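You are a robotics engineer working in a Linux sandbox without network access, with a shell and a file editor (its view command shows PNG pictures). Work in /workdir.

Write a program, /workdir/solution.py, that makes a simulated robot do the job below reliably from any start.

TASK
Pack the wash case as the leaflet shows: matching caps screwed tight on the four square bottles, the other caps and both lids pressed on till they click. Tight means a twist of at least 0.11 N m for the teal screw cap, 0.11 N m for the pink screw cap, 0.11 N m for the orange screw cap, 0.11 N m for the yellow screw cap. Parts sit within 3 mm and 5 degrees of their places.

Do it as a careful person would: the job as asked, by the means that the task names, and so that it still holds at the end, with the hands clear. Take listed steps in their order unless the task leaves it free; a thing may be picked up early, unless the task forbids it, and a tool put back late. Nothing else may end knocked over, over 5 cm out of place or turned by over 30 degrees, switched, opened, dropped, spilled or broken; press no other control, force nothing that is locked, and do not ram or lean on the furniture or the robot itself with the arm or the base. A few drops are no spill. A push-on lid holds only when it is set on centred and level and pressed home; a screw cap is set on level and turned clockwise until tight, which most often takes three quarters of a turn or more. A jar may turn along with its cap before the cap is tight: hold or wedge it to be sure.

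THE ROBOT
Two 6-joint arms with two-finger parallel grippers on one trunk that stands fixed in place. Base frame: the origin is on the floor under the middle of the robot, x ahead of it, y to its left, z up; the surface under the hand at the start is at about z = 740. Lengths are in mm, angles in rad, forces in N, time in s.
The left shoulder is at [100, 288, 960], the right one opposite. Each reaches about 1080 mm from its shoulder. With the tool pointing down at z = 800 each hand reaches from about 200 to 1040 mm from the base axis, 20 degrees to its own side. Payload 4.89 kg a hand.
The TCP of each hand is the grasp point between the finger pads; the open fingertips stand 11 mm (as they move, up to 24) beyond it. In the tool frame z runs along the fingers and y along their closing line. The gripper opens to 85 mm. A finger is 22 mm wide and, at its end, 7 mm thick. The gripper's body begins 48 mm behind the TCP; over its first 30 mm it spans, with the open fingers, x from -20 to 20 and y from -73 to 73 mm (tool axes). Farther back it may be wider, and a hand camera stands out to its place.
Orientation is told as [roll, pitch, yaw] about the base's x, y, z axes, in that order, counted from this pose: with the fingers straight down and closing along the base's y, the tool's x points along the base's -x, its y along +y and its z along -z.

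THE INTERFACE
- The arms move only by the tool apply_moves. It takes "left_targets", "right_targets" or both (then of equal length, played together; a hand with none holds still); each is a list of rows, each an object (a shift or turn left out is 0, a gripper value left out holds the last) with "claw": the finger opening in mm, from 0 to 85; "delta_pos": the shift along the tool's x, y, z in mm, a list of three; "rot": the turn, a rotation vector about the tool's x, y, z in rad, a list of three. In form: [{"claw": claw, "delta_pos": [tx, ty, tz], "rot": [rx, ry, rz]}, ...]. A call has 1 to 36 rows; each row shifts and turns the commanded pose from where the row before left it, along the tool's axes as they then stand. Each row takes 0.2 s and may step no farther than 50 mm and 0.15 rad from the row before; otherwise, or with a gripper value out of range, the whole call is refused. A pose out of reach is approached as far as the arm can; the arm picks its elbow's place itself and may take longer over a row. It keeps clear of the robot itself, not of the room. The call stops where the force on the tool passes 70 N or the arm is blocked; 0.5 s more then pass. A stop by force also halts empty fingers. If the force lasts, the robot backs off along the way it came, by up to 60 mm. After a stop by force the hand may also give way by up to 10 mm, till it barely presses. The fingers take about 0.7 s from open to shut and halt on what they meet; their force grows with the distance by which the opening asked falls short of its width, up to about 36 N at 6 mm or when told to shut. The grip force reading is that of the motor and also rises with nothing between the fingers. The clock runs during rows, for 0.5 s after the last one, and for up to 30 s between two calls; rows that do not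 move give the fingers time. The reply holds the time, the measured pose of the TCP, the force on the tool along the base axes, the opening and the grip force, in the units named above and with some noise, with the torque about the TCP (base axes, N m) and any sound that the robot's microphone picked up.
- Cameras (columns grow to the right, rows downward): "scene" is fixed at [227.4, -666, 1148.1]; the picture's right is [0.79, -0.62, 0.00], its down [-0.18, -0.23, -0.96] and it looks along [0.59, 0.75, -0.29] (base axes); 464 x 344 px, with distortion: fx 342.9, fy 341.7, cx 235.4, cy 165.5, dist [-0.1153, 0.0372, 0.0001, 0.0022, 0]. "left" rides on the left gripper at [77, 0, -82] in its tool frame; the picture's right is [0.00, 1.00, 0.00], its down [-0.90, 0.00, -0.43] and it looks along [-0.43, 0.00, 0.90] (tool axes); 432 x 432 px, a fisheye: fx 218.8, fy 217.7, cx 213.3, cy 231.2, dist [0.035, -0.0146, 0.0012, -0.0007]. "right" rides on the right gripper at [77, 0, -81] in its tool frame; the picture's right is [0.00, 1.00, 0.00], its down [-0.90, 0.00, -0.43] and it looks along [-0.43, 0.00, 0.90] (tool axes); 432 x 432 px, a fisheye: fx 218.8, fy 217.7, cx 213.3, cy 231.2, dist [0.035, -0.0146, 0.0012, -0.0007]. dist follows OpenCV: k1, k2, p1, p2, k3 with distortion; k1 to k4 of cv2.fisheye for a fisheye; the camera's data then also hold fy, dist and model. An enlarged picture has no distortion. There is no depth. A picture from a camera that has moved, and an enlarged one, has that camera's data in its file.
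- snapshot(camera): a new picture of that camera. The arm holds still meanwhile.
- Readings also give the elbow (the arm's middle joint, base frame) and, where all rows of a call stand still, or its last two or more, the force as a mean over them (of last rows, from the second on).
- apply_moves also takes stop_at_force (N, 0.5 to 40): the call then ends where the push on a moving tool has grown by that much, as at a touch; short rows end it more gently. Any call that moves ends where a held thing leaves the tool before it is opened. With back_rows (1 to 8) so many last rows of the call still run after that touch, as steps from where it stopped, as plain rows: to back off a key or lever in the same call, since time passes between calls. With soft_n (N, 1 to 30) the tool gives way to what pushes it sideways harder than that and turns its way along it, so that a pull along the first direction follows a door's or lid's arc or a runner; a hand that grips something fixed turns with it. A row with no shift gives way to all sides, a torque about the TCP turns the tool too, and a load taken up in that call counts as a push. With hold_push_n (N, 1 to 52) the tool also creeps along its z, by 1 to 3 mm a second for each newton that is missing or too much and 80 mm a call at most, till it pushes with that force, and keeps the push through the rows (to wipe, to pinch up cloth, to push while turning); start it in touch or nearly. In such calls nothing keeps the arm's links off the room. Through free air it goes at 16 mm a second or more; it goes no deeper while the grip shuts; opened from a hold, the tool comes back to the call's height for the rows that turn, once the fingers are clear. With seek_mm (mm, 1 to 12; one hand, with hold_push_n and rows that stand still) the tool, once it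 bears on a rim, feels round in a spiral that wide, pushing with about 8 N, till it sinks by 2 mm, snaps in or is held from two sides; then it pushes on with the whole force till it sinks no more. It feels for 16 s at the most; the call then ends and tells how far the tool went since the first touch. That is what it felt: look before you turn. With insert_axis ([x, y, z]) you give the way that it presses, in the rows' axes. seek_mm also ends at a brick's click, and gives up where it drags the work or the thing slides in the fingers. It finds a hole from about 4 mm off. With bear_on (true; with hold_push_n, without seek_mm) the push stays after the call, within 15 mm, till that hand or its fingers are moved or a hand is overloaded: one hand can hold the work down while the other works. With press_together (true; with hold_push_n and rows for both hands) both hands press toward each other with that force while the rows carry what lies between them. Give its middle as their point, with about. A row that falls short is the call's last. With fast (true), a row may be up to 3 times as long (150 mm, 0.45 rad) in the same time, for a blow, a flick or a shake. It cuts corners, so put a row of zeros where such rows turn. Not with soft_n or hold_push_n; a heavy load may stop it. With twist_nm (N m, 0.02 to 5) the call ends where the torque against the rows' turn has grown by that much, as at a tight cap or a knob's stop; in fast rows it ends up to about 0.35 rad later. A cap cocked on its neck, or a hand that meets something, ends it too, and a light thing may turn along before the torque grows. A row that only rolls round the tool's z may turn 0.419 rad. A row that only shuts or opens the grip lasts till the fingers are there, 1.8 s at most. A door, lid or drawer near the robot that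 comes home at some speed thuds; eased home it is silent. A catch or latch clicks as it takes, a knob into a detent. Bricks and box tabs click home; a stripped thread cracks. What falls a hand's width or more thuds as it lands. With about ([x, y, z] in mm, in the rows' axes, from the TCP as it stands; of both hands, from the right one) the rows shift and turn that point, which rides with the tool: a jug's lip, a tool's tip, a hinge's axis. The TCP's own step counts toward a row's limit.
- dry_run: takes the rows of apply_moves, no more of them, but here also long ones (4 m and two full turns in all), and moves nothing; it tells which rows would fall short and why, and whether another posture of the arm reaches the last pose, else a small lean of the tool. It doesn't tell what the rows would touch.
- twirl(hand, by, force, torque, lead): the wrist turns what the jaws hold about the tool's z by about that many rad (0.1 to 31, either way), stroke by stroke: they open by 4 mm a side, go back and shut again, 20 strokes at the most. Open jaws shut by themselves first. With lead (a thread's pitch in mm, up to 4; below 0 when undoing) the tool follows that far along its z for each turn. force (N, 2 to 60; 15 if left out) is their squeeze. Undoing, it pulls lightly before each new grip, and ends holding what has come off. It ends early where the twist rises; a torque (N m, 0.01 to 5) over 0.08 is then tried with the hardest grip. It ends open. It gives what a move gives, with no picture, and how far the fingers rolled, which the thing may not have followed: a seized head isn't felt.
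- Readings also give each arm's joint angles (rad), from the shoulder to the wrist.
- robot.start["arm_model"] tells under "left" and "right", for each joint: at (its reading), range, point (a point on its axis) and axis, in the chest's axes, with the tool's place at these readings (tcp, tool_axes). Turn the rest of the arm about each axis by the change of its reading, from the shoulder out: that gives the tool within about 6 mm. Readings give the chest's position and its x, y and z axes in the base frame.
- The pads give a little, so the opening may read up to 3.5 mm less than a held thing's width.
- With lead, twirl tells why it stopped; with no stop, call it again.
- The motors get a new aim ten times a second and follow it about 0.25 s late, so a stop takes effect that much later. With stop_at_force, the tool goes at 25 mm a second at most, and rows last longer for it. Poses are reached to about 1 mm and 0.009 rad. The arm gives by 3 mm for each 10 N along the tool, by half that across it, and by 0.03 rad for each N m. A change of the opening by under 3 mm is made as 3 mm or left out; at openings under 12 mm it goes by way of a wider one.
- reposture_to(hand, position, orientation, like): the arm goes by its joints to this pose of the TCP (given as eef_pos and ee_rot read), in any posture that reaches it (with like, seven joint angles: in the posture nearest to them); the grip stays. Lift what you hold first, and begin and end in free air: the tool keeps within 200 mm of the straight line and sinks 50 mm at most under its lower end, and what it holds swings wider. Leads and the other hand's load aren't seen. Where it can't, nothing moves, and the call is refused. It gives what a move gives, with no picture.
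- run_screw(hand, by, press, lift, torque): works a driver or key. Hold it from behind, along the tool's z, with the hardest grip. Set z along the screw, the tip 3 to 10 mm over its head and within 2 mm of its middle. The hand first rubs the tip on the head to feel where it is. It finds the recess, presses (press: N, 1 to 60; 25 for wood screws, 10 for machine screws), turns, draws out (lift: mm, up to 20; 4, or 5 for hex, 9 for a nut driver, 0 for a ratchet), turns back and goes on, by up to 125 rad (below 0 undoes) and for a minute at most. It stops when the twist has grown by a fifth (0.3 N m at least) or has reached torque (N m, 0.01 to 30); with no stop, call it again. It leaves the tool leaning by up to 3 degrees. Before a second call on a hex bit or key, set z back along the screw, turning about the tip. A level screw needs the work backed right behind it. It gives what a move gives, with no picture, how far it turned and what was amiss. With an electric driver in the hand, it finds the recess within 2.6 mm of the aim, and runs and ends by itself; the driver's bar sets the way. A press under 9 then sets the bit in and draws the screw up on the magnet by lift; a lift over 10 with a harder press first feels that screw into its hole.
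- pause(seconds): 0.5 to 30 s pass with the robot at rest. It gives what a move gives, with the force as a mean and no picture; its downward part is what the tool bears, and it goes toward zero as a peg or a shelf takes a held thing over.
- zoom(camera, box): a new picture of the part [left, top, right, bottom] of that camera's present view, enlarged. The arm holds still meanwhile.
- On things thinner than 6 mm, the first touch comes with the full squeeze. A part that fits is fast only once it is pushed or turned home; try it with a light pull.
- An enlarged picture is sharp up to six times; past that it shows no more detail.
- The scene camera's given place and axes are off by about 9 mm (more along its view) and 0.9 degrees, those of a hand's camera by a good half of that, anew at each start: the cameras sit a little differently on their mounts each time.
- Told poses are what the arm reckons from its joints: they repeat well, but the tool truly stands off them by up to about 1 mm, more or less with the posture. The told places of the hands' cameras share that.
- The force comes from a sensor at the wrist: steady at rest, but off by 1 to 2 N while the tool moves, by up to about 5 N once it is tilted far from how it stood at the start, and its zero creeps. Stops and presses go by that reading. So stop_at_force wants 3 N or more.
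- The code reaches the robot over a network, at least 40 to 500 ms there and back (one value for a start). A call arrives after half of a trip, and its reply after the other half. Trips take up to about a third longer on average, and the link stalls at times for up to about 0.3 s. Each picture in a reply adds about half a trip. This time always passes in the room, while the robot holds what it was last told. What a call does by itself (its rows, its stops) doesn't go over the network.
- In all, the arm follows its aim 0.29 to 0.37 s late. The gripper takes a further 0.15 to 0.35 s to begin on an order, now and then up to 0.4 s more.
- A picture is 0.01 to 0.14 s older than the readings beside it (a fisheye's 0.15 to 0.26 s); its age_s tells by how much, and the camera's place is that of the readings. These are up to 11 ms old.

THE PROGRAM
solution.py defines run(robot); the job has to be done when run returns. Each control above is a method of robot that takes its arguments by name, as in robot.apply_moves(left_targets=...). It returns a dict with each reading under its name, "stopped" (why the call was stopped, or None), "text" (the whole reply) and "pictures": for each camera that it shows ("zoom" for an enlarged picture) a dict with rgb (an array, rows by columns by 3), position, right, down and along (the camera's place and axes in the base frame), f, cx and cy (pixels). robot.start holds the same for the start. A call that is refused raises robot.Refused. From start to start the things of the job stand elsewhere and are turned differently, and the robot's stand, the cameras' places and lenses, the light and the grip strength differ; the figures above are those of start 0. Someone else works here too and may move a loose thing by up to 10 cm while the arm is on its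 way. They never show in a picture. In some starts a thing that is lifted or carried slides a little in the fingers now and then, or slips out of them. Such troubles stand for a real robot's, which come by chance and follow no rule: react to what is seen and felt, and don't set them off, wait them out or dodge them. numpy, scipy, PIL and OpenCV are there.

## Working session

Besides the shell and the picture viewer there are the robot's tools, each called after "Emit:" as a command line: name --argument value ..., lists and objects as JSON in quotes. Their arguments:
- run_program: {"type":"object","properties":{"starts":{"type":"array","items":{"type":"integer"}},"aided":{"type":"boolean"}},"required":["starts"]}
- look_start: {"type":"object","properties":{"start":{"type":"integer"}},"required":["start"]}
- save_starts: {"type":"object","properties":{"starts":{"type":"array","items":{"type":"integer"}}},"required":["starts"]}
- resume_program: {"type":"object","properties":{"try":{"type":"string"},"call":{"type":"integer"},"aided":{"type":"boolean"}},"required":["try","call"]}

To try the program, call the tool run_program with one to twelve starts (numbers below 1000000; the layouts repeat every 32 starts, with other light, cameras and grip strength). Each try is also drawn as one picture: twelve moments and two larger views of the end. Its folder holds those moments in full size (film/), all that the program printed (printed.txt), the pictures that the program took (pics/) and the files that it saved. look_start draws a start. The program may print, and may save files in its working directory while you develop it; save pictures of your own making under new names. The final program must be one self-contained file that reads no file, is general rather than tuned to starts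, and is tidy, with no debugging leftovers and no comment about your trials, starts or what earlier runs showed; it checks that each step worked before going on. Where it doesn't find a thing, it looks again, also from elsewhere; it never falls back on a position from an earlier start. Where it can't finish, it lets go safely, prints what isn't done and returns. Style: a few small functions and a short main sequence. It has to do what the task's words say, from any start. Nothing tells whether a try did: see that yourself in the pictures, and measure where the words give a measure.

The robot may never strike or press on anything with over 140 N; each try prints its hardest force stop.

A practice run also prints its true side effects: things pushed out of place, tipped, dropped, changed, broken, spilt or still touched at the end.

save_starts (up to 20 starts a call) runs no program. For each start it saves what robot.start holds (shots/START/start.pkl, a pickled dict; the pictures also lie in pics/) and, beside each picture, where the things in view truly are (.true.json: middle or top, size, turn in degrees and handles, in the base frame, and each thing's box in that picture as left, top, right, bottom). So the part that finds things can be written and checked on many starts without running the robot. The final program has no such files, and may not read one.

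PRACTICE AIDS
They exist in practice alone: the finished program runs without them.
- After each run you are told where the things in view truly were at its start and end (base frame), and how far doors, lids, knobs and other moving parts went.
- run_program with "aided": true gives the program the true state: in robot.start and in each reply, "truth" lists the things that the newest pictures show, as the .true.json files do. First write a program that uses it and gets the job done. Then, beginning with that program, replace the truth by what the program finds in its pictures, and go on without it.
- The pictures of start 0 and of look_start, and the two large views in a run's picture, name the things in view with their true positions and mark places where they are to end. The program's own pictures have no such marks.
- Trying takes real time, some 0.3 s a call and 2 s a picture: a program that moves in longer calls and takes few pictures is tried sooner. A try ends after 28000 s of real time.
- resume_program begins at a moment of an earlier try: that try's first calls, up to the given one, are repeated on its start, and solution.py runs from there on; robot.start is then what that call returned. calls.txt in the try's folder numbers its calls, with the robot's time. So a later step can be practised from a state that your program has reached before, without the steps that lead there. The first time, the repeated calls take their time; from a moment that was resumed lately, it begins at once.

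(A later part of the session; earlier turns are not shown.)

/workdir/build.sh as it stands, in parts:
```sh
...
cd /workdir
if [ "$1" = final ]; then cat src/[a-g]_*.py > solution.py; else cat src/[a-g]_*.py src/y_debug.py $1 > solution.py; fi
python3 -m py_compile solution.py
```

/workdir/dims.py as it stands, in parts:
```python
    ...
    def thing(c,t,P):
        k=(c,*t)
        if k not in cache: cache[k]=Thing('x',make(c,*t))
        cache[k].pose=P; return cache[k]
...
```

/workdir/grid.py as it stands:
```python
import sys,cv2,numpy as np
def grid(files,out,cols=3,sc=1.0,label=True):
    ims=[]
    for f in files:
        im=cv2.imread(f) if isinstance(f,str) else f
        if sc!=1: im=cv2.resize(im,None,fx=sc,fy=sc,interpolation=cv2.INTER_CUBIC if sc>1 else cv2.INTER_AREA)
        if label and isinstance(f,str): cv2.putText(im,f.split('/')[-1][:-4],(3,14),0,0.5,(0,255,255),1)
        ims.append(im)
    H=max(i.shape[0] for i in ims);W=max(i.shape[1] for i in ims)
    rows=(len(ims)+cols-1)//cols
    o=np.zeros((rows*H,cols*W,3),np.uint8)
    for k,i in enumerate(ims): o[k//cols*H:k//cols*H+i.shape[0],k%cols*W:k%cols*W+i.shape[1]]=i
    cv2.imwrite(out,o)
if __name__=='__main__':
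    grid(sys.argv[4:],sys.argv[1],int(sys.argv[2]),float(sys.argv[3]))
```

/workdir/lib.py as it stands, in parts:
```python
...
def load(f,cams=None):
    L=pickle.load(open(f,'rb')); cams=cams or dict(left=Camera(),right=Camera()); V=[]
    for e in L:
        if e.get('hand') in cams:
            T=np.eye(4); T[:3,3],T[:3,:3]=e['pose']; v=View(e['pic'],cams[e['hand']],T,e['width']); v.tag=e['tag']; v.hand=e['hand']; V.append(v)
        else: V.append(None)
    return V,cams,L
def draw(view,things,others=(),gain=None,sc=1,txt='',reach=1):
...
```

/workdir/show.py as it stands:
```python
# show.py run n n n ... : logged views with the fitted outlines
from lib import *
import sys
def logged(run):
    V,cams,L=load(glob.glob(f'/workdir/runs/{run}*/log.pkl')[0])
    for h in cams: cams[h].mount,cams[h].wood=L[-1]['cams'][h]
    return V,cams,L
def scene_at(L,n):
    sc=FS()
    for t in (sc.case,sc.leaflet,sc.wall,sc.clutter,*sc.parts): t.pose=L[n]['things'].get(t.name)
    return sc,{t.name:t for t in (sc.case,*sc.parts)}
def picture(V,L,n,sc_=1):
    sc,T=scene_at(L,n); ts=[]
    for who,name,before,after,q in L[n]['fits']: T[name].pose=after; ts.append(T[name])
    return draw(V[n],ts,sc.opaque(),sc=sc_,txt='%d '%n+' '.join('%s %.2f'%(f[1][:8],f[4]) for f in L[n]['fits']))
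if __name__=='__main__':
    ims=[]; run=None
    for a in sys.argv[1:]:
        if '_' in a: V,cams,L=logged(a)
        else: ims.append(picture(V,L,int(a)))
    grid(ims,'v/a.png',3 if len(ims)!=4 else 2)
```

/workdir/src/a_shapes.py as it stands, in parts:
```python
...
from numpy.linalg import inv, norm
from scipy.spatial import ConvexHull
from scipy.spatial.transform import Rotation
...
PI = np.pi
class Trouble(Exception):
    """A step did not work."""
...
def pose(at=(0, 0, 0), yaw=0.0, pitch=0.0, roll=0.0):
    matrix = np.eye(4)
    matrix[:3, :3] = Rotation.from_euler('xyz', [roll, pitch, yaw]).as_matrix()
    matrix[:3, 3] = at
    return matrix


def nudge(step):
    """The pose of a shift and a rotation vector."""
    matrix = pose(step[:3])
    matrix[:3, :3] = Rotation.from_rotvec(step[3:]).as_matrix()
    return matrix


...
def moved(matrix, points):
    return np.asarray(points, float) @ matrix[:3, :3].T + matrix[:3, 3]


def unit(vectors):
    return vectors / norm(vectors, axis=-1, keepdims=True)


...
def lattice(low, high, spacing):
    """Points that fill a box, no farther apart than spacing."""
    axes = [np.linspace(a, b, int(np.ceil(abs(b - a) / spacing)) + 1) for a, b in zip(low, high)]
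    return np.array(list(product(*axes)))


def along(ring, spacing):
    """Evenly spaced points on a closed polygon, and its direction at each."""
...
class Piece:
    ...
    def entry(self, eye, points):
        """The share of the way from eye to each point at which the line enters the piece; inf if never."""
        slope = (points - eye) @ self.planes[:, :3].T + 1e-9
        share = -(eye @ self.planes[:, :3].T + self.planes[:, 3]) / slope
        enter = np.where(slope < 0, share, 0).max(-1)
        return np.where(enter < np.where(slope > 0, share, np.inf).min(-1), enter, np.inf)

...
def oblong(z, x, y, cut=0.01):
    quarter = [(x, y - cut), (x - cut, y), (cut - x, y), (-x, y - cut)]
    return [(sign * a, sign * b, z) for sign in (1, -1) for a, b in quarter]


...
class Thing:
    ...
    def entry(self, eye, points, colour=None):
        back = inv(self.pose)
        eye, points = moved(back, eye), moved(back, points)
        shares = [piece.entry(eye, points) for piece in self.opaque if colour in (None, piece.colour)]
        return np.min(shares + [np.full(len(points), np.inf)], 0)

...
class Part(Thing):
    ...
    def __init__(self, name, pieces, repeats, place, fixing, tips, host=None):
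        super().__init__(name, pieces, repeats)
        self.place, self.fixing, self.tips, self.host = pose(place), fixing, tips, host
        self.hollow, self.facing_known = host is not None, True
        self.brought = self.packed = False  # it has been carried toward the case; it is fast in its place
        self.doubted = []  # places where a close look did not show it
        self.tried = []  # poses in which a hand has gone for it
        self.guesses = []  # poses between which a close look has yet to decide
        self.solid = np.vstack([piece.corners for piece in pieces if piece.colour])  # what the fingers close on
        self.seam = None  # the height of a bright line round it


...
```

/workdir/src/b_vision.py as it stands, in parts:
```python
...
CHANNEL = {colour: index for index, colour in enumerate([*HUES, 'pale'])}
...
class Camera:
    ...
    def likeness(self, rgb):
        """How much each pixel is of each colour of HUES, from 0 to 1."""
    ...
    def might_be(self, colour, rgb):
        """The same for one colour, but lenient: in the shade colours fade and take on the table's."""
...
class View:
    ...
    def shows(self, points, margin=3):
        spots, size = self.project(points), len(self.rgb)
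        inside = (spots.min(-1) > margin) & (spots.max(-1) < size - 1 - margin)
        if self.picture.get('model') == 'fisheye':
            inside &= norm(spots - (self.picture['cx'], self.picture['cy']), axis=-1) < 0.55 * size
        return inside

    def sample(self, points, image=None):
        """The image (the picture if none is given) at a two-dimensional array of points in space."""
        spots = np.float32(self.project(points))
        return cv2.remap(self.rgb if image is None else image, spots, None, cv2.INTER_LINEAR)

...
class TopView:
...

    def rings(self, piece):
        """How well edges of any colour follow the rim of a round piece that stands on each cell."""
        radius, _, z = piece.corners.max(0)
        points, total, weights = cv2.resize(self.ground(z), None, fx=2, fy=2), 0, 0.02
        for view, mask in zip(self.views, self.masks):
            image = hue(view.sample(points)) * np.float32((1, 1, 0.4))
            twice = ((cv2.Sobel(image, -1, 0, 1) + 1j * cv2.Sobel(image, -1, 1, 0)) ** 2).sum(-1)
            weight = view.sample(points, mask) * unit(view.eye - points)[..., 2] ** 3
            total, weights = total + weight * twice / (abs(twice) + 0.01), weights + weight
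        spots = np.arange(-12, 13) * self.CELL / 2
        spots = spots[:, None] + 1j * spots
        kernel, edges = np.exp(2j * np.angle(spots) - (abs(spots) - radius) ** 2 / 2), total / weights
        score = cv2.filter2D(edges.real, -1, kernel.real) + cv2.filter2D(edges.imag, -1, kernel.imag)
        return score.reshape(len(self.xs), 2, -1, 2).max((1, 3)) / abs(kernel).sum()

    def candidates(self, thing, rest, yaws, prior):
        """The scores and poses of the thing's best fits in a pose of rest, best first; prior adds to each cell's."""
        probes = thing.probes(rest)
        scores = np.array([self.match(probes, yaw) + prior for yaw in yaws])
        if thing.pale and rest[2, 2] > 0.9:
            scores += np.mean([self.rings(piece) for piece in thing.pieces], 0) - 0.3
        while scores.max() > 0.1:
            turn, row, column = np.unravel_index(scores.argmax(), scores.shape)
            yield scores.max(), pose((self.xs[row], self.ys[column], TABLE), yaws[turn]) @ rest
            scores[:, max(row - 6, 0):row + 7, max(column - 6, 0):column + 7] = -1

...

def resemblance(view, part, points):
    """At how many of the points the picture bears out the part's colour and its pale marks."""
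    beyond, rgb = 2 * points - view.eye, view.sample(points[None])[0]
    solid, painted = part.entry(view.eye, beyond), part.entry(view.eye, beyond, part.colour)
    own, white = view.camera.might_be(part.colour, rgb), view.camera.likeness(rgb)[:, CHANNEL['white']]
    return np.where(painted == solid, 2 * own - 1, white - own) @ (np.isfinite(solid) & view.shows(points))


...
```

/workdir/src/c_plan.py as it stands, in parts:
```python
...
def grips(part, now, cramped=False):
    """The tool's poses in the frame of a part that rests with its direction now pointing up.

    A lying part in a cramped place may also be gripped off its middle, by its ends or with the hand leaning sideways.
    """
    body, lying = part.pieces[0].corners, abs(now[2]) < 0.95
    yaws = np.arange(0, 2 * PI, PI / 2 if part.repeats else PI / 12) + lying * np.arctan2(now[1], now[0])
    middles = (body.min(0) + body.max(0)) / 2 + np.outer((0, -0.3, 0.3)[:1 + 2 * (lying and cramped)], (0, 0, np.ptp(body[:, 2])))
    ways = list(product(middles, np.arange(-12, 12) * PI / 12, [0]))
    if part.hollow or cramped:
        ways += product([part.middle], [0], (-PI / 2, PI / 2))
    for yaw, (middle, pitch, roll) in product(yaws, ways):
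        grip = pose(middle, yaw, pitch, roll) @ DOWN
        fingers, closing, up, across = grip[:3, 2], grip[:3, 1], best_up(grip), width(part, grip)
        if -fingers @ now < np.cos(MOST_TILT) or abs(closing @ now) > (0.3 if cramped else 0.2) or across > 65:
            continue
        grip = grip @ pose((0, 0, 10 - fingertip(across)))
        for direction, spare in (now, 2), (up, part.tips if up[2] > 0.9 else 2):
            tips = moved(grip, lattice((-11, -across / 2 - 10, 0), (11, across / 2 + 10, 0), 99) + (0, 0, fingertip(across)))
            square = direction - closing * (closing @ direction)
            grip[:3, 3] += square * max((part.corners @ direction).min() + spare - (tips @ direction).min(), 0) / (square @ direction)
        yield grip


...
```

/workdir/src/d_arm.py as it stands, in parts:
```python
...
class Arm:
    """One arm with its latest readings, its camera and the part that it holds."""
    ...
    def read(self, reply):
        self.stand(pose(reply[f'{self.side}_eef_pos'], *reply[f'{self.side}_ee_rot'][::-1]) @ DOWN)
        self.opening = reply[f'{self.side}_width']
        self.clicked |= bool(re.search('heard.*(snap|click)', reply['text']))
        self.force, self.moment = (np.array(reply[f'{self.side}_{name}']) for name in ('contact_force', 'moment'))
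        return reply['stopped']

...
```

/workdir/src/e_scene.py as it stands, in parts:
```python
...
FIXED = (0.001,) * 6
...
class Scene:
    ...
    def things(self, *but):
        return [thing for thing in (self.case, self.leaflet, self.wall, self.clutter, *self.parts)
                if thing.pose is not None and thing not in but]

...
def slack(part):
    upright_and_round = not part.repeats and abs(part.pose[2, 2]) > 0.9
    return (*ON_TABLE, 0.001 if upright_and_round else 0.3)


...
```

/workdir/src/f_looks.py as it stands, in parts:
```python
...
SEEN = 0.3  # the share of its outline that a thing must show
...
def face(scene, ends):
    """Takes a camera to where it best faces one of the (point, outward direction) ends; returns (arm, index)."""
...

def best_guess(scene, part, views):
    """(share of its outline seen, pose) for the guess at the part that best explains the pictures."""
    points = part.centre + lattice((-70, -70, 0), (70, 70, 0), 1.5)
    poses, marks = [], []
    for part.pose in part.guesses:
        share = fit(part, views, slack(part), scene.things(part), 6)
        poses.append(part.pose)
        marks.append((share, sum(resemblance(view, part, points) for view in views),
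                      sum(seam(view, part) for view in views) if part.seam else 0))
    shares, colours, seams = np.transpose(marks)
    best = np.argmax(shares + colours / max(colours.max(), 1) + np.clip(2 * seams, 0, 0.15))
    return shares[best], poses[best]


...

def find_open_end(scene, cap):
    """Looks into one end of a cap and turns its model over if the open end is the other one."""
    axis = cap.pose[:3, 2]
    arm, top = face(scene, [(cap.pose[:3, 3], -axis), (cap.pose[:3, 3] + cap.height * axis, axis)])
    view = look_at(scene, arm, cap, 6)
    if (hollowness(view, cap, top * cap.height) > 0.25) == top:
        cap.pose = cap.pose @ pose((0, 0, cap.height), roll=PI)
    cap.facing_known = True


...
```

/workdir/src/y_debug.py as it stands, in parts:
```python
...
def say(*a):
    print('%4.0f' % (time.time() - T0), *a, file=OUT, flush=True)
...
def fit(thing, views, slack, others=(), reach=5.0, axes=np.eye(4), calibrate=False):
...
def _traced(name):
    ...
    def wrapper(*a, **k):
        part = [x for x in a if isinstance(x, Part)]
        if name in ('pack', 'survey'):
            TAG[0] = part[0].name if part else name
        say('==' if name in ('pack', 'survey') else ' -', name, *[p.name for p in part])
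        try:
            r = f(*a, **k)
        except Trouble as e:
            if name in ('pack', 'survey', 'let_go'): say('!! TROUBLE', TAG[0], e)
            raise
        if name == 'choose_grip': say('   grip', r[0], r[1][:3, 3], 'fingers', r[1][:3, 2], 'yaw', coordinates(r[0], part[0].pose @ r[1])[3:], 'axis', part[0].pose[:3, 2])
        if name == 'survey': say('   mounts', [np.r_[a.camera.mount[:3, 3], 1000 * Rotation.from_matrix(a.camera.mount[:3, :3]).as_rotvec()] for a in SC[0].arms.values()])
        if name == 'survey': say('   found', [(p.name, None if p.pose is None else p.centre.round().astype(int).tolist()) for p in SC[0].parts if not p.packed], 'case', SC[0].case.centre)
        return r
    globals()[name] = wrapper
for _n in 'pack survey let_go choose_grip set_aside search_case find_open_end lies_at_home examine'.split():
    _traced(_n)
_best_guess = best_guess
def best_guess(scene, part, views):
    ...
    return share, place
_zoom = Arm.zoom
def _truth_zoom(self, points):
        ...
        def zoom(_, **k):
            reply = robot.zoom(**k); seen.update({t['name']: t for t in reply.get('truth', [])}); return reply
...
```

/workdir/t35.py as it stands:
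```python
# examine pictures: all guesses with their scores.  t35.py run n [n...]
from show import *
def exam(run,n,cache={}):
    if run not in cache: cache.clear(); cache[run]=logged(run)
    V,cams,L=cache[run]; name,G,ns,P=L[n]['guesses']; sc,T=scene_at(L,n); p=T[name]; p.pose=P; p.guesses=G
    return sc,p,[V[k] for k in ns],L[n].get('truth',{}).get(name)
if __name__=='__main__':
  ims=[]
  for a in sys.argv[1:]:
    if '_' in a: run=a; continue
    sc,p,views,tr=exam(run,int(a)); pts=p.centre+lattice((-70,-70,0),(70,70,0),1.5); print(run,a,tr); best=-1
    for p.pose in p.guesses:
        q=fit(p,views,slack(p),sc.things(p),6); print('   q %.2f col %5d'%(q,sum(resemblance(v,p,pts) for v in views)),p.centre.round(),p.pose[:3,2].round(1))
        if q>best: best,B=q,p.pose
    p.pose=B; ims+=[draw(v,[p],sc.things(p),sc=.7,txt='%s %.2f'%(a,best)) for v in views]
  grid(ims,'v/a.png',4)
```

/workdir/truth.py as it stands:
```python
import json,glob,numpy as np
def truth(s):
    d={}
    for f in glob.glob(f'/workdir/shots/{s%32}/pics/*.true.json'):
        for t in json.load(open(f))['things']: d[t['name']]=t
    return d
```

View /workdir/v/a.png

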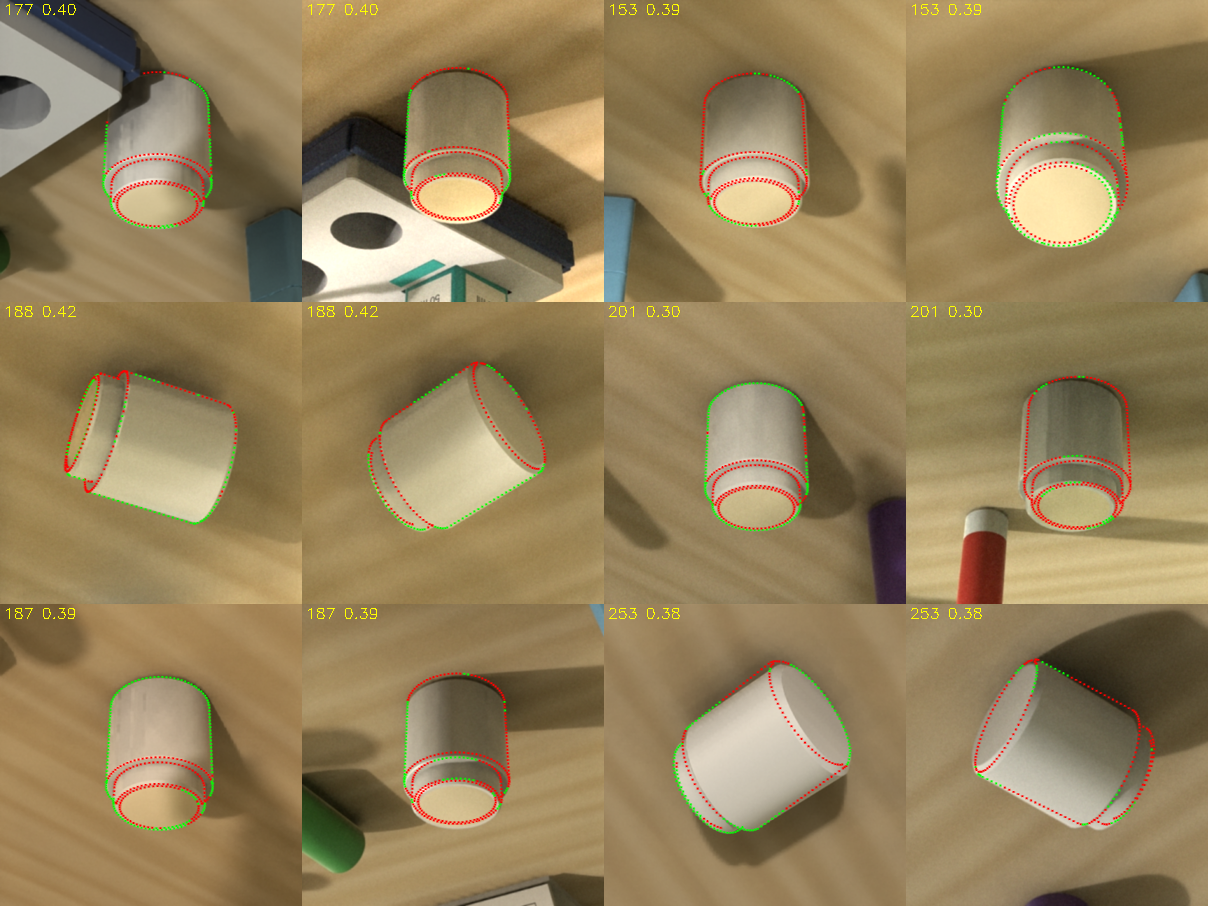

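```bash
cd /workdir && python3 - <<'E'
def sub(f,a,b,n=1):
    s=open(f).read(); assert s.count(a)>=1,(f,a); assert n!=1 or s.count(a)==1,(f,a,s.count(a)); open(f,'w').write(s.replace(a,b))
B='src/b_vision.py'
s=open(B).read()
a=s.index('def resemblance(')
s=s[:a]+'''def resemblance(view, part, others):
    """A function that tells how well the picture bears out the part's colours in the pose that it then has."""
    rays = 2 * (part.centre + lattice((-70, -70, 0), (70, 70, 0), 2.5)) - view.eye
    rays = rays[view.shows(rays) & np.all([np.isinf(other.entry(view.eye, rays, part.colour)) or part.pale
                                           for other in others], 0)]
    if not len(rays):
        return lambda: 0
    rgb, hidden = view.sample(rays[None])[0], np.min([other.entry(view.eye, rays) for other in (*others, view.gripper)], 0)
    colours = sorted({piece.colour for piece in part.opaque})
    gains = [view.camera.likeness(rgb)[:, CHANNEL['white']] - view.camera.might_be(part.colour, rgb) if colour == 'pale'
             else 2 * view.camera.might_be(colour, rgb) - 1 for colour in colours]

    def score():
        hits = np.array([part.entry(view.eye, rays, colour) for colour in colours])
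        return np.choose(hits.argmin(0), gains) @ (hits.min(0) < hidden)
    return score


def seam(view, part):
    """How clearly the picture shows a thin bright line round the part where it has its seam."""
    ring = moved(part.pose, along(np.array(oblong(part.seam, *part.corners.max(0)[:2])), 1)[0])
    lines = ring + np.linspace(-3, 3, 13)[:, None, None] * part.pose[:3, 2]
    seen = (part.entry(view.eye, ring) > 0.995) & view.shows(ring)
    profile = np.log(view.sample(lines).sum(-1) + 1) @ seen / max(seen.sum(), 10)
    return (2 * profile[3:-3] - profile[:-6] - profile[6:]).max()
'''
s=s.replace("np.isinf(other.entry(view.eye, rays, part.colour)) or part.pale","np.isinf(other.entry(view.eye, rays, part.colour)) | part.pale")
open(B,'w').write(s)
sub(B,'''    def rings(self, piece):
        """How well edges of any colour follow the rim of a round piece that stands on each cell."""
        radius, _, z = piece.corners.max(0)
''','''    def rings(self, piece, rest):
        """How well edges of any colour follow the rim of a round piece that stands on each cell."""
        radius, _, z = moved(rest, piece.corners).max(0)
''')
sub(B,"if thing.pale and rest[2, 2] > 0.9:","if thing.pale and abs(rest[2, 2]) > 0.9:")
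sub(B,"self.rings(piece) for","self.rings(piece, rest) for")
F='src/f_looks.py'
s=open(F).read()
a=s.index('def best_guess('); b=s.index('def find_open_end(')
s=s[:a]+'''def best_guess(scene, part, views, guesses, freedom=None):
    """Gives the part the guessed pose that best explains the pictures; returns the share of its outline seen."""
    others, poses, marks = scene.things(part), [], []
    colours = [resemblance(view, part, others) for view in views]
    for part.pose in guesses:
        fit(part, views, freedom or slack(part), others, 6)
        poses.append(part.pose)
        for view, colour in zip(views, colours):
            part.pose = poses[-1]
            marks.append((fit(part, [view], (1, 1, 1, *FIXED[3:]), others, 3), colour(), part.seam and seam(view, part)))
    shares, colours, seams = np.reshape(marks, (len(poses), -1, 3)).mean(1).T
    best = np.argmax(shares + colours / max(colours.max(), 1) + np.clip(3 * seams, 0, 0.15))
    part.pose = poses[best]
    return shares[best]


def tumbled(scene, part, views):
    """The pose near the part's, at any tilt and height, that the colours in the pictures bear out; and its reverse."""
    colours, start = [resemblance(view, part, scene.things(part)) for view in views], part.centre

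    def misfit(step):
        part.pose = pose(start) @ nudge(step) @ pose(-part.middle)
        return -sum(colour() for colour in colours)
    misfit(differential_evolution(misfit, [(-35, 35)] * 3 + [(-PI, PI)] * 3, popsize=6, maxiter=60, polish=False, seed=0).x)
    return part.pose, part.pose @ pose((0, 0, part.pieces[0].corners[:, 2].mean() * 2), roll=PI)


def examine(scene, part):
    """Looks from two sides at a part that may have fallen, to see how it lies: at rest as guessed, or leaning."""
    corners, centre = np.vstack([moved(guess, part.corners) for guess in part.guesses]), part.centre
    views = [face(scene, [(centre, unit(np.array([-1, sideways, 1.5])))])[0].zoom(corners) for sideways in (-1, 1)]
    if lie(scene, part, views) < SEEN:
        part.doubted.append(centre)
        raise Trouble('it is not where it was seen')
    part.guesses = []


def lie(scene, part, views):
    share, flat = best_guess(scene, part, views, part.guesses), part.pose
    if share < 2 * SEEN and not part.pale:
        leaning = best_guess(scene, part, views, tumbled(scene, part, views), (3, 3, 3, 0.1, 0.1, 0.1))
        if leaning > share + 0.15:
            return leaning
        part.pose = flat
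    return share


'''+s[b:]
open(F,'w').write(s)
sub('src/a_shapes.py',"from scipy.spatial import ConvexHull","from scipy.optimize import differential_evolution\nfrom scipy.spatial import ConvexHull")
sub('src/a_shapes.py',"self.seam = None  # the height of a bright line round it","self.seam = 0  # the height of a bright line round it, if it has one")
C='src/c_plan.py'
sub(C,'''    yaws = np.arange(0, 2 * PI, PI / 2 if part.repeats else PI / 12) + lying * np.arctan2(now[1], now[0])
''','''    if part.repeats:
        yaws, slant = np.arange(0, 2 * PI, PI / part.repeats if lying else PI / 2), 0.55
    else:
        yaws, slant = np.arange(24) * PI / 12 + lying * np.arctan2(now[1], now[0]), 0.3
''')
sub(C,"(0.3 if cramped else 0.2)","(slant if cramped else 0.2)")
D='src/y_debug.py'
s=open(D).read()
a=s.index('_best_guess = best_guess'); b=s.index('_zoom = Arm.zoom')
s=s[:a]+'''_lie = lie
def lie(scene, part, views):
    views[-1].entry['guesses'] = part.name, list(part.guesses), [v.n for v in views], part.pose
    share = _lie(scene, part, views); place = part.pose
    views[-1].entry['fits'].append(('examine', part.name, place, place, share))
    say('   EXAMINE', part.name, '#%d' % views[-1].n, len(part.guesses), 'guesses q=%.2f' % share, moved(place, part.middle), 'axis', place[:3, 2], 'up', place[2, :3], 'true', views[-1].entry.get('truth', {}).get(NAMES.get(part.name, part.name)))
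    return share
NAMES = {'toothbrush': 'travel toothbrush', 'green tube cap': 'green toothbrush cap'}
'''+s[b:]
s=s.replace("lies_at_home examine'","lies_at_home examine make_room'").replace("say('   grip', r[0],","say('   grip', r[0], r[2],")
open(D,'w').write(s)
E
cat > t36.py <<'E'
# replays every examine of the runs
from t35 import *
NM={'toothbrush': 'travel toothbrush', 'green tube cap': 'green toothbrush cap'}
for run in sys.argv[1:]:
    L=pickle.load(open(f'runs/{run}/log.pkl','rb'))
    for n in [n for n,e in enumerate(L) if 'guesses' in e]:
        sc,p,views,_=exam(run,n); tr=L[n].get('truth',{}).get(NM.get(p.name,p.name)); t0=time.time(); q=lie(sc,p,views)
        tilt=np.degrees(np.arccos(np.clip(p.pose[2,2],-1,1)))
        err=tr and (round(float(norm(p.centre-tr['centre']))),round(min(abs(tilt-tr['tilt']),abs(180-tilt-tr['tilt']) if p.hollow else 999)))
        print(run[9:],n,p.name[:12],'q%.2f'%q,'err',err,'tilt %.0f'%tilt,p.pose[:2,2].round(1),'%.0fs'%(time.time()-t0),'<<<' if q<.4 or err and (err[0]>3 or err[1]>5) else '',flush=True)
E
export OMP_NUM_THREADS=1 OPENBLAS_NUM_THREADS=1; (python3 t36.py 023_start114 023_start119 023_start129 > v/e0.txt 2>&1 & python3 t36.py 023_start121 023_start123 023_start128 > v/e1.txt 2>&1; wait); cat v/e0.txt v/e1.txt
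```

```text
114 52 shower gel b q0.74 err (1, 0) tilt 90 [ 0.3 -1. ] 3s 
114 94 pink screw c q0.94 err (2, 0) tilt 0 [0. 0.] 0s 
114 149 toothbrush q0.98 err (2, 0) tilt 90 [-0.3  0.9] 1s 
114 177 cream pot q0.50 err (1, 0) tilt 0 [-0. -0.] 1s 
114 191 cream pot q0.51 err (1, 0) tilt 0 [-0. -0.] 1s 
114 205 cream pot q0.50 err (1, 0) tilt 0 [-0. -0.] 1s 
114 246 lip balm q1.00 err (1, 0) tilt 90 [-0.8  0.5] 1s 
114 271 green tube c q1.00 err None tilt 90 [-1. -0.] 0s 
114 289 green tube c q1.00 err None tilt 90 [-1.  0.] 0s 
114 320 purple spray q0.74 err (1, 0) tilt 0 [-0. -0.] 0s 
119 56 shower gel b q0.74 err (1, 0) tilt 90 [-0.3  0.9] 3s 
119 118 yellow screw q0.99 err (2, 3) tilt 90 [-0.4  0.9] 0s 
119 153 cream pot q0.48 err (1, 0) tilt 0 [-0. -0.] 1s 
119 169 cream pot q0.48 err (1, 0) tilt 0 [-0. -0.] 1s 
119 188 cream pot q0.46 err (1, 0) tilt 90 [ 0.1 -1. ] 1s 
119 214 spray bottle q0.82 err (2, 0) tilt 90 [-0.9 -0.5] 1s 
119 255 soap case q0.50 err (3, 15) tilt 44 [ 0.2 -0.7] 3s <<<
119 301 lip balm q0.95 err (2, 0) tilt 90 [-0.  1.] 1s 
119 361 green tube c q1.00 err None tilt 0 [-0.  0.] 0s 
119 461 white pot li q0.33 err (153, 90) tilt 90 [-1.   0.1] 1s <<<
119 478 white pot li q0.12 err (137, 90) tilt 90 [-1.  -0.1] 1s <<<
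119 494 white pot li q0.13 err (137, 90) tilt 90 [-1.  -0.1] 1s <<<
119 525 purple spray q0.87 err (2, 0) tilt 0 [-0.  0.] 0s 
129 45 conditioner  q0.74 err (1, 0) tilt 90 [-0.3  0.9] 3s 
129 73 shower gel b q0.68 err (1, 0) tilt 0 [-0.  0.] 2s 
129 104 teal screw c q0.91 err (1, 1) tilt 90 [-0.4  0.9] 0s 
129 133 pink screw c q0.98 err (1, 0) tilt 0 [-0. -0.] 0s 
129 162 orange screw q0.93 err (2, 0) tilt 0 [0. 0.] 0s 
129 202 toothbrush q0.92 err (1, 0) tilt 90 [-1.   0.1] 1s 
129 253 cream pot q0.47 err (1, 0) tilt 90 [1.  0.2] 1s 
129 281 spray bottle q0.79 err (1, 0) tilt 90 [-0.9 -0.4] 1s 
129 305 soap case q1.00 err (1, 0) tilt 90 [1.  0.3] 2s 
121 45 conditioner  q0.74 err (1, 0) tilt 90 [0.1 1. ] 3s 
121 87 teal screw c q0.98 err (1, 0) tilt 90 [-0.4 -0.9] 0s 
121 113 pink screw c q1.00 err (0, 0) tilt 0 [ 0. -0.] 0s 
121 131 pink screw c q0.81 err (1, 3) tilt 90 [ 1.  -0.3] 0s 
121 176 orange screw q0.95 err (2, 0) tilt 0 [-0.  0.] 0s 
121 230 spray bottle q0.89 err (1, 0) tilt 90 [ 0.7 -0.7] 1s 
121 276 lip balm q0.97 err (1, 0) tilt 90 [-0.3 -1. ] 1s 
121 301 green tube c q0.96 err None tilt 90 [-0.8  0.6] 0s 
121 313 white pot li q0.72 err (1, 0) tilt 0 [ 0. -0.] 0s 
121 331 white pot li q0.14 err (638, 0) tilt 90 [-0. -1.] 1s <<<
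121 345 white pot li q0.14 err (638, 0) tilt 90 [-0. -1.] 1s <<<
121 359 white pot li q0.14 err (638, 0) tilt 90 [-0. -1.] 1s <<<
123 38 shampoo bott q0.74 err (2, 0) tilt 90 [-0.9 -0.4] 3s 
123 76 lotion bottl q0.70 err (2, 0) tilt 90 [ 0.4 -0.9] 3s 
123 127 teal screw c q0.87 err (0, 3) tilt 90 [ 0. -1.] 0s 
123 163 orange screw q0.71 err (0, 0) tilt 0 [0. 0.] 0s 
123 188 toothbrush q0.85 err (1, 0) tilt 90 [-0.7 -0.7] 0s 
123 201 cream pot q0.42 err (3, 0) tilt 0 [-0.  0.] 1s 
123 213 cream pot q0.42 err (3, 0) tilt 0 [-0. -0.] 1s 
123 225 cream pot q0.14 err (400, 90) tilt 90 [ 0. -1.] 1s <<<
123 252 spray bottle q0.68 err (1, 0) tilt 90 [ 0.6 -0.8] 1s 
123 306 soap case q0.64 err (1, 2) tilt 122 [-0.8  0.2] 3s 
123 320 soap case q0.53 err (2, 5) tilt 119 [-0.8  0.2] 3s 
123 334 soap case q0.44 err (5, 14) tilt 110 [-0.9  0.1] 4s <<<
123 361 lip balm q0.95 err (1, 0) tilt 90 [0.4 0.9] 1s 
128 38 shampoo bott q0.78 err (1, 0) tilt 90 [0.8 0.7] 3s 
128 94 pink screw c q0.99 err (1, 3) tilt 90 [-0.6  0.8] 0s 
128 123 orange screw q0.97 err (2, 0) tilt 0 [-0. -0.] 0s 
128 159 toothbrush q0.99 err (1, 0) tilt 90 [ 1. -0.] 1s 
128 187 cream pot q0.53 err (1, 0) tilt 0 [-0. -0.] 1s 
128 201 cream pot q0.53 err (1, 0) tilt 0 [ 0. -0.] 1s 
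128 215 cream pot q0.53 err (1, 0) tilt 0 [ 0. -0.] 1s 
128 242 spray bottle q0.89 err (1, 0) tilt 90 [1.  0.2] 1s 
128 293 soap case q0.94 err (2, 0) tilt 0 [0. 0.] 1s 
128 317 lip balm q0.91 err (1, 0) tilt 90 [1.  0.1] 1s 
128 346 green tube c q1.00 err None tilt 90 [-1. -0.] 0s 
```

```bash
cd /workdir && cat > t37.py <<'E'
from t35 import *
import lib
def tumbled(scene, part, views, seed=0, **k):
    colours, start = [resemblance(view, part, scene.things(part)) for view in views], C0
    def misfit(step):
        part.pose = pose(start) @ nudge(step) @ pose(-part.middle)
        return -sum(colour() for colour in colours)
    r=differential_evolution(misfit, [(-35, 35)] * 3 + [(-PI, PI)] * 3, polish=False, seed=seed, **k); misfit(r.x)
    return (part.pose, part.pose @ pose((0, 0, part.pieces[0].corners[:, 2].mean() * 2), roll=PI)),r
ims=[]
for run,n in (('023_start119',255),('023_start123',306),('023_start123',320),('023_start123',334)):
    sc,p,views,tr=exam(run,n); P0=p.pose; C0=p.centre; best=-1
    for k in (dict(popsize=6,maxiter=60),dict(popsize=10,maxiter=120,tol=0.001)):
      for seed in range(3):
        p.pose=P0; t0=time.time(); G,r=tumbled(sc,p,views,seed,**k); q=best_guess(sc,p,views,G,(3,3,3,.2,.2,.2))
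        print(run,n,k['popsize'],'nfev',r.nfev,'score %.0f'%-r.fun,'q %.2f'%q,'err %.0f'%norm(p.centre-tr['centre']),'tilt %.0f'%np.degrees(np.arccos(p.pose[2,2])),tr['tilt'],'%.0fs'%(time.time()-t0))
        if q>best: best,B=q,p.pose
    p.pose=B; ims+=[draw(v,[p],sc.things(p),sc=.7,txt='%s %.2f'%(n,best)) for v in views]
grid(ims,'v/a.png',4)
E
python3 t37.py
```

```text
023_start119 255 6 nfev 1440 score 1114 q 0.96 err 2 tilt 29 29 2s
023_start119 255 6 nfev 1800 score 1129 q 0.44 err 2 tilt 44 29 2s
023_start119 255 6 nfev 1224 score 1134 q 0.32 err 9 tilt 128 29 2s
023_start119 255 10 nfev 4440 score 1149 q 0.43 err 2 tilt 44 29 5s
023_start119 255 10 nfev 5640 score 1149 q 0.44 err 2 tilt 44 29 6s
023_start119 255 10 nfev 4260 score 1149 q 0.40 err 2 tilt 44 29 4s
023_start123 306 6 nfev 1080 score 1169 q 0.93 err 1 tilt 123 124 1s
023_start123 306 6 nfev 1080 score 1179 q 0.93 err 1 tilt 123 124 1s
023_start123 306 6 nfev 1044 score 1173 q 0.77 err 1 tilt 58 124 1s
023_start123 306 10 nfev 4620 score 1193 q 0.83 err 1 tilt 122 124 5s
023_start123 306 10 nfev 5700 score 1195 q 0.90 err 1 tilt 122 124 6s
023_start123 306 10 nfev 4500 score 1187 q 0.60 err 1 tilt 122 124 5s
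023_start123 320 6 nfev 936 score 1200 q 0.53 err 4 tilt 64 124 1s
023_start123 320 6 nfev 1116 score 1202 q 0.78 err 1 tilt 58 124 1s
023_start123 320 6 nfev 1512 score 1190 q 0.93 err 1 tilt 124 124 2s
023_start123 320 10 nfev 5580 score 1217 q 0.90 err 0 tilt 58 124 6s
023_start123 320 10 nfev 5700 score 1219 q 0.83 err 0 tilt 121 124 6s
023_start123 320 10 nfev 5640 score 1208 q 0.64 err 1 tilt 122 124 6s
023_start123 334 6 nfev 1224 score 1205 q 0.60 err 3 tilt 117 124 2s
023_start123 334 6 nfev 1116 score 1198 q 0.95 err 1 tilt 123 124 1s
023_start123 334 6 nfev 1116 score 1205 q 0.96 err 1 tilt 124 124 1s
023_start123 334 10 nfev 4260 score 1228 q 0.96 err 1 tilt 124 124 5s
023_start123 334 10 nfev 3960 score 1231 q 0.96 err 0 tilt 124 124 4s
023_start123 334 10 nfev 6540 score 1235 q 0.81 err 0 tilt 121 124 7s
```

View /workdir/v/a.png

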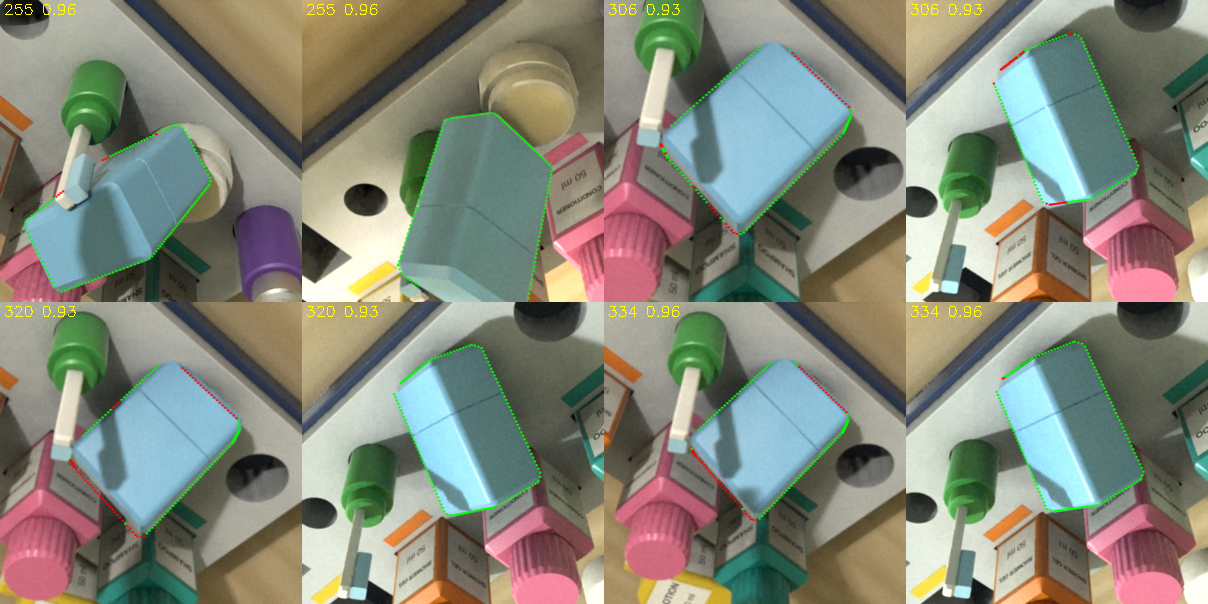

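```bash
cd /workdir && ls && wc -l src/*.py && cat build.sh
```

```text
__pycache__
ba.py
ba2.py
build.sh
col.py
dims.py
dims2.py
dims3.py
e1.py
e10.py
e2.py
e3.py
e4.py
e5.py
e6.py
e7.py
e8.py
e9.py
ex.sh
fake.py
grid.py
kin0.py
lib.py
m26.npy
m26r.npy
mont.py
pics
runs
scenes.pkl
shots
show.py
showlog.py
solution.py
src
src_022
start0
t1.py
t10.py
t11.py
t12.py
t13.py
t14.py
t15.py
t16.py
t17.py
t18.py
t19.py
t2.py
t20.py
t21.py
t22.py
t23.py
t24.py
t25.py
t26.py
t27.py
t28.py
t29.py
t3.py
t30.py
t31.py
t32.py
t33.py
t34.py
t35.py
t36.py
t37.py
t4.py
t5.py
t6.py
t7.py
t8.py
t9.py
tab.py
truth.py
v
vis0.py
xlib.py
  303 src/a_shapes.py
  314 src/b_vision.py
  196 src/c_plan.py
   85 src/d_arm.py
  207 src/e_scene.py
  182 src/f_looks.py
  319 src/g_work.py
   97 src/y_debug.py
 1703 total
#!/bin/sh
# ./build.sh -> dev build with logging; ./build.sh final -> plain program
cd /workdir
if [ "$1" = final ]; then cat src/[a-g]_*.py > solution.py; else cat src/[a-g]_*.py src/y_debug.py $1 > solution.py; fi
python3 -m py_compile solution.py
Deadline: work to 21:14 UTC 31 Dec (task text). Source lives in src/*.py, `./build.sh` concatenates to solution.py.
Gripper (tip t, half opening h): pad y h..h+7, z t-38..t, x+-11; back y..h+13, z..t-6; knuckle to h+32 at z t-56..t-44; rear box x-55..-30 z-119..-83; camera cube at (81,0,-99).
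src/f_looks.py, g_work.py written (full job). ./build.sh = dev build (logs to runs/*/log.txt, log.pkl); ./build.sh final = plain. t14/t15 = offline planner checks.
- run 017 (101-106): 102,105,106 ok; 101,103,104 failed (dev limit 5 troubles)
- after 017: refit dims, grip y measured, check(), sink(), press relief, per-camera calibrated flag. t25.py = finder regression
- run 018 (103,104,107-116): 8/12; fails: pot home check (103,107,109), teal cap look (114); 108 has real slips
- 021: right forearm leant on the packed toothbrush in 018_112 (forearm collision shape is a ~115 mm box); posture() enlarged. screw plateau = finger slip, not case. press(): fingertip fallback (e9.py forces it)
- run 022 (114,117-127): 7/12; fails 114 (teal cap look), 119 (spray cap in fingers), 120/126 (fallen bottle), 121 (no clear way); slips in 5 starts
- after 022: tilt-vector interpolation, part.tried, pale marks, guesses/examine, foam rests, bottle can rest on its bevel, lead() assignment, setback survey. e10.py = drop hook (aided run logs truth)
```

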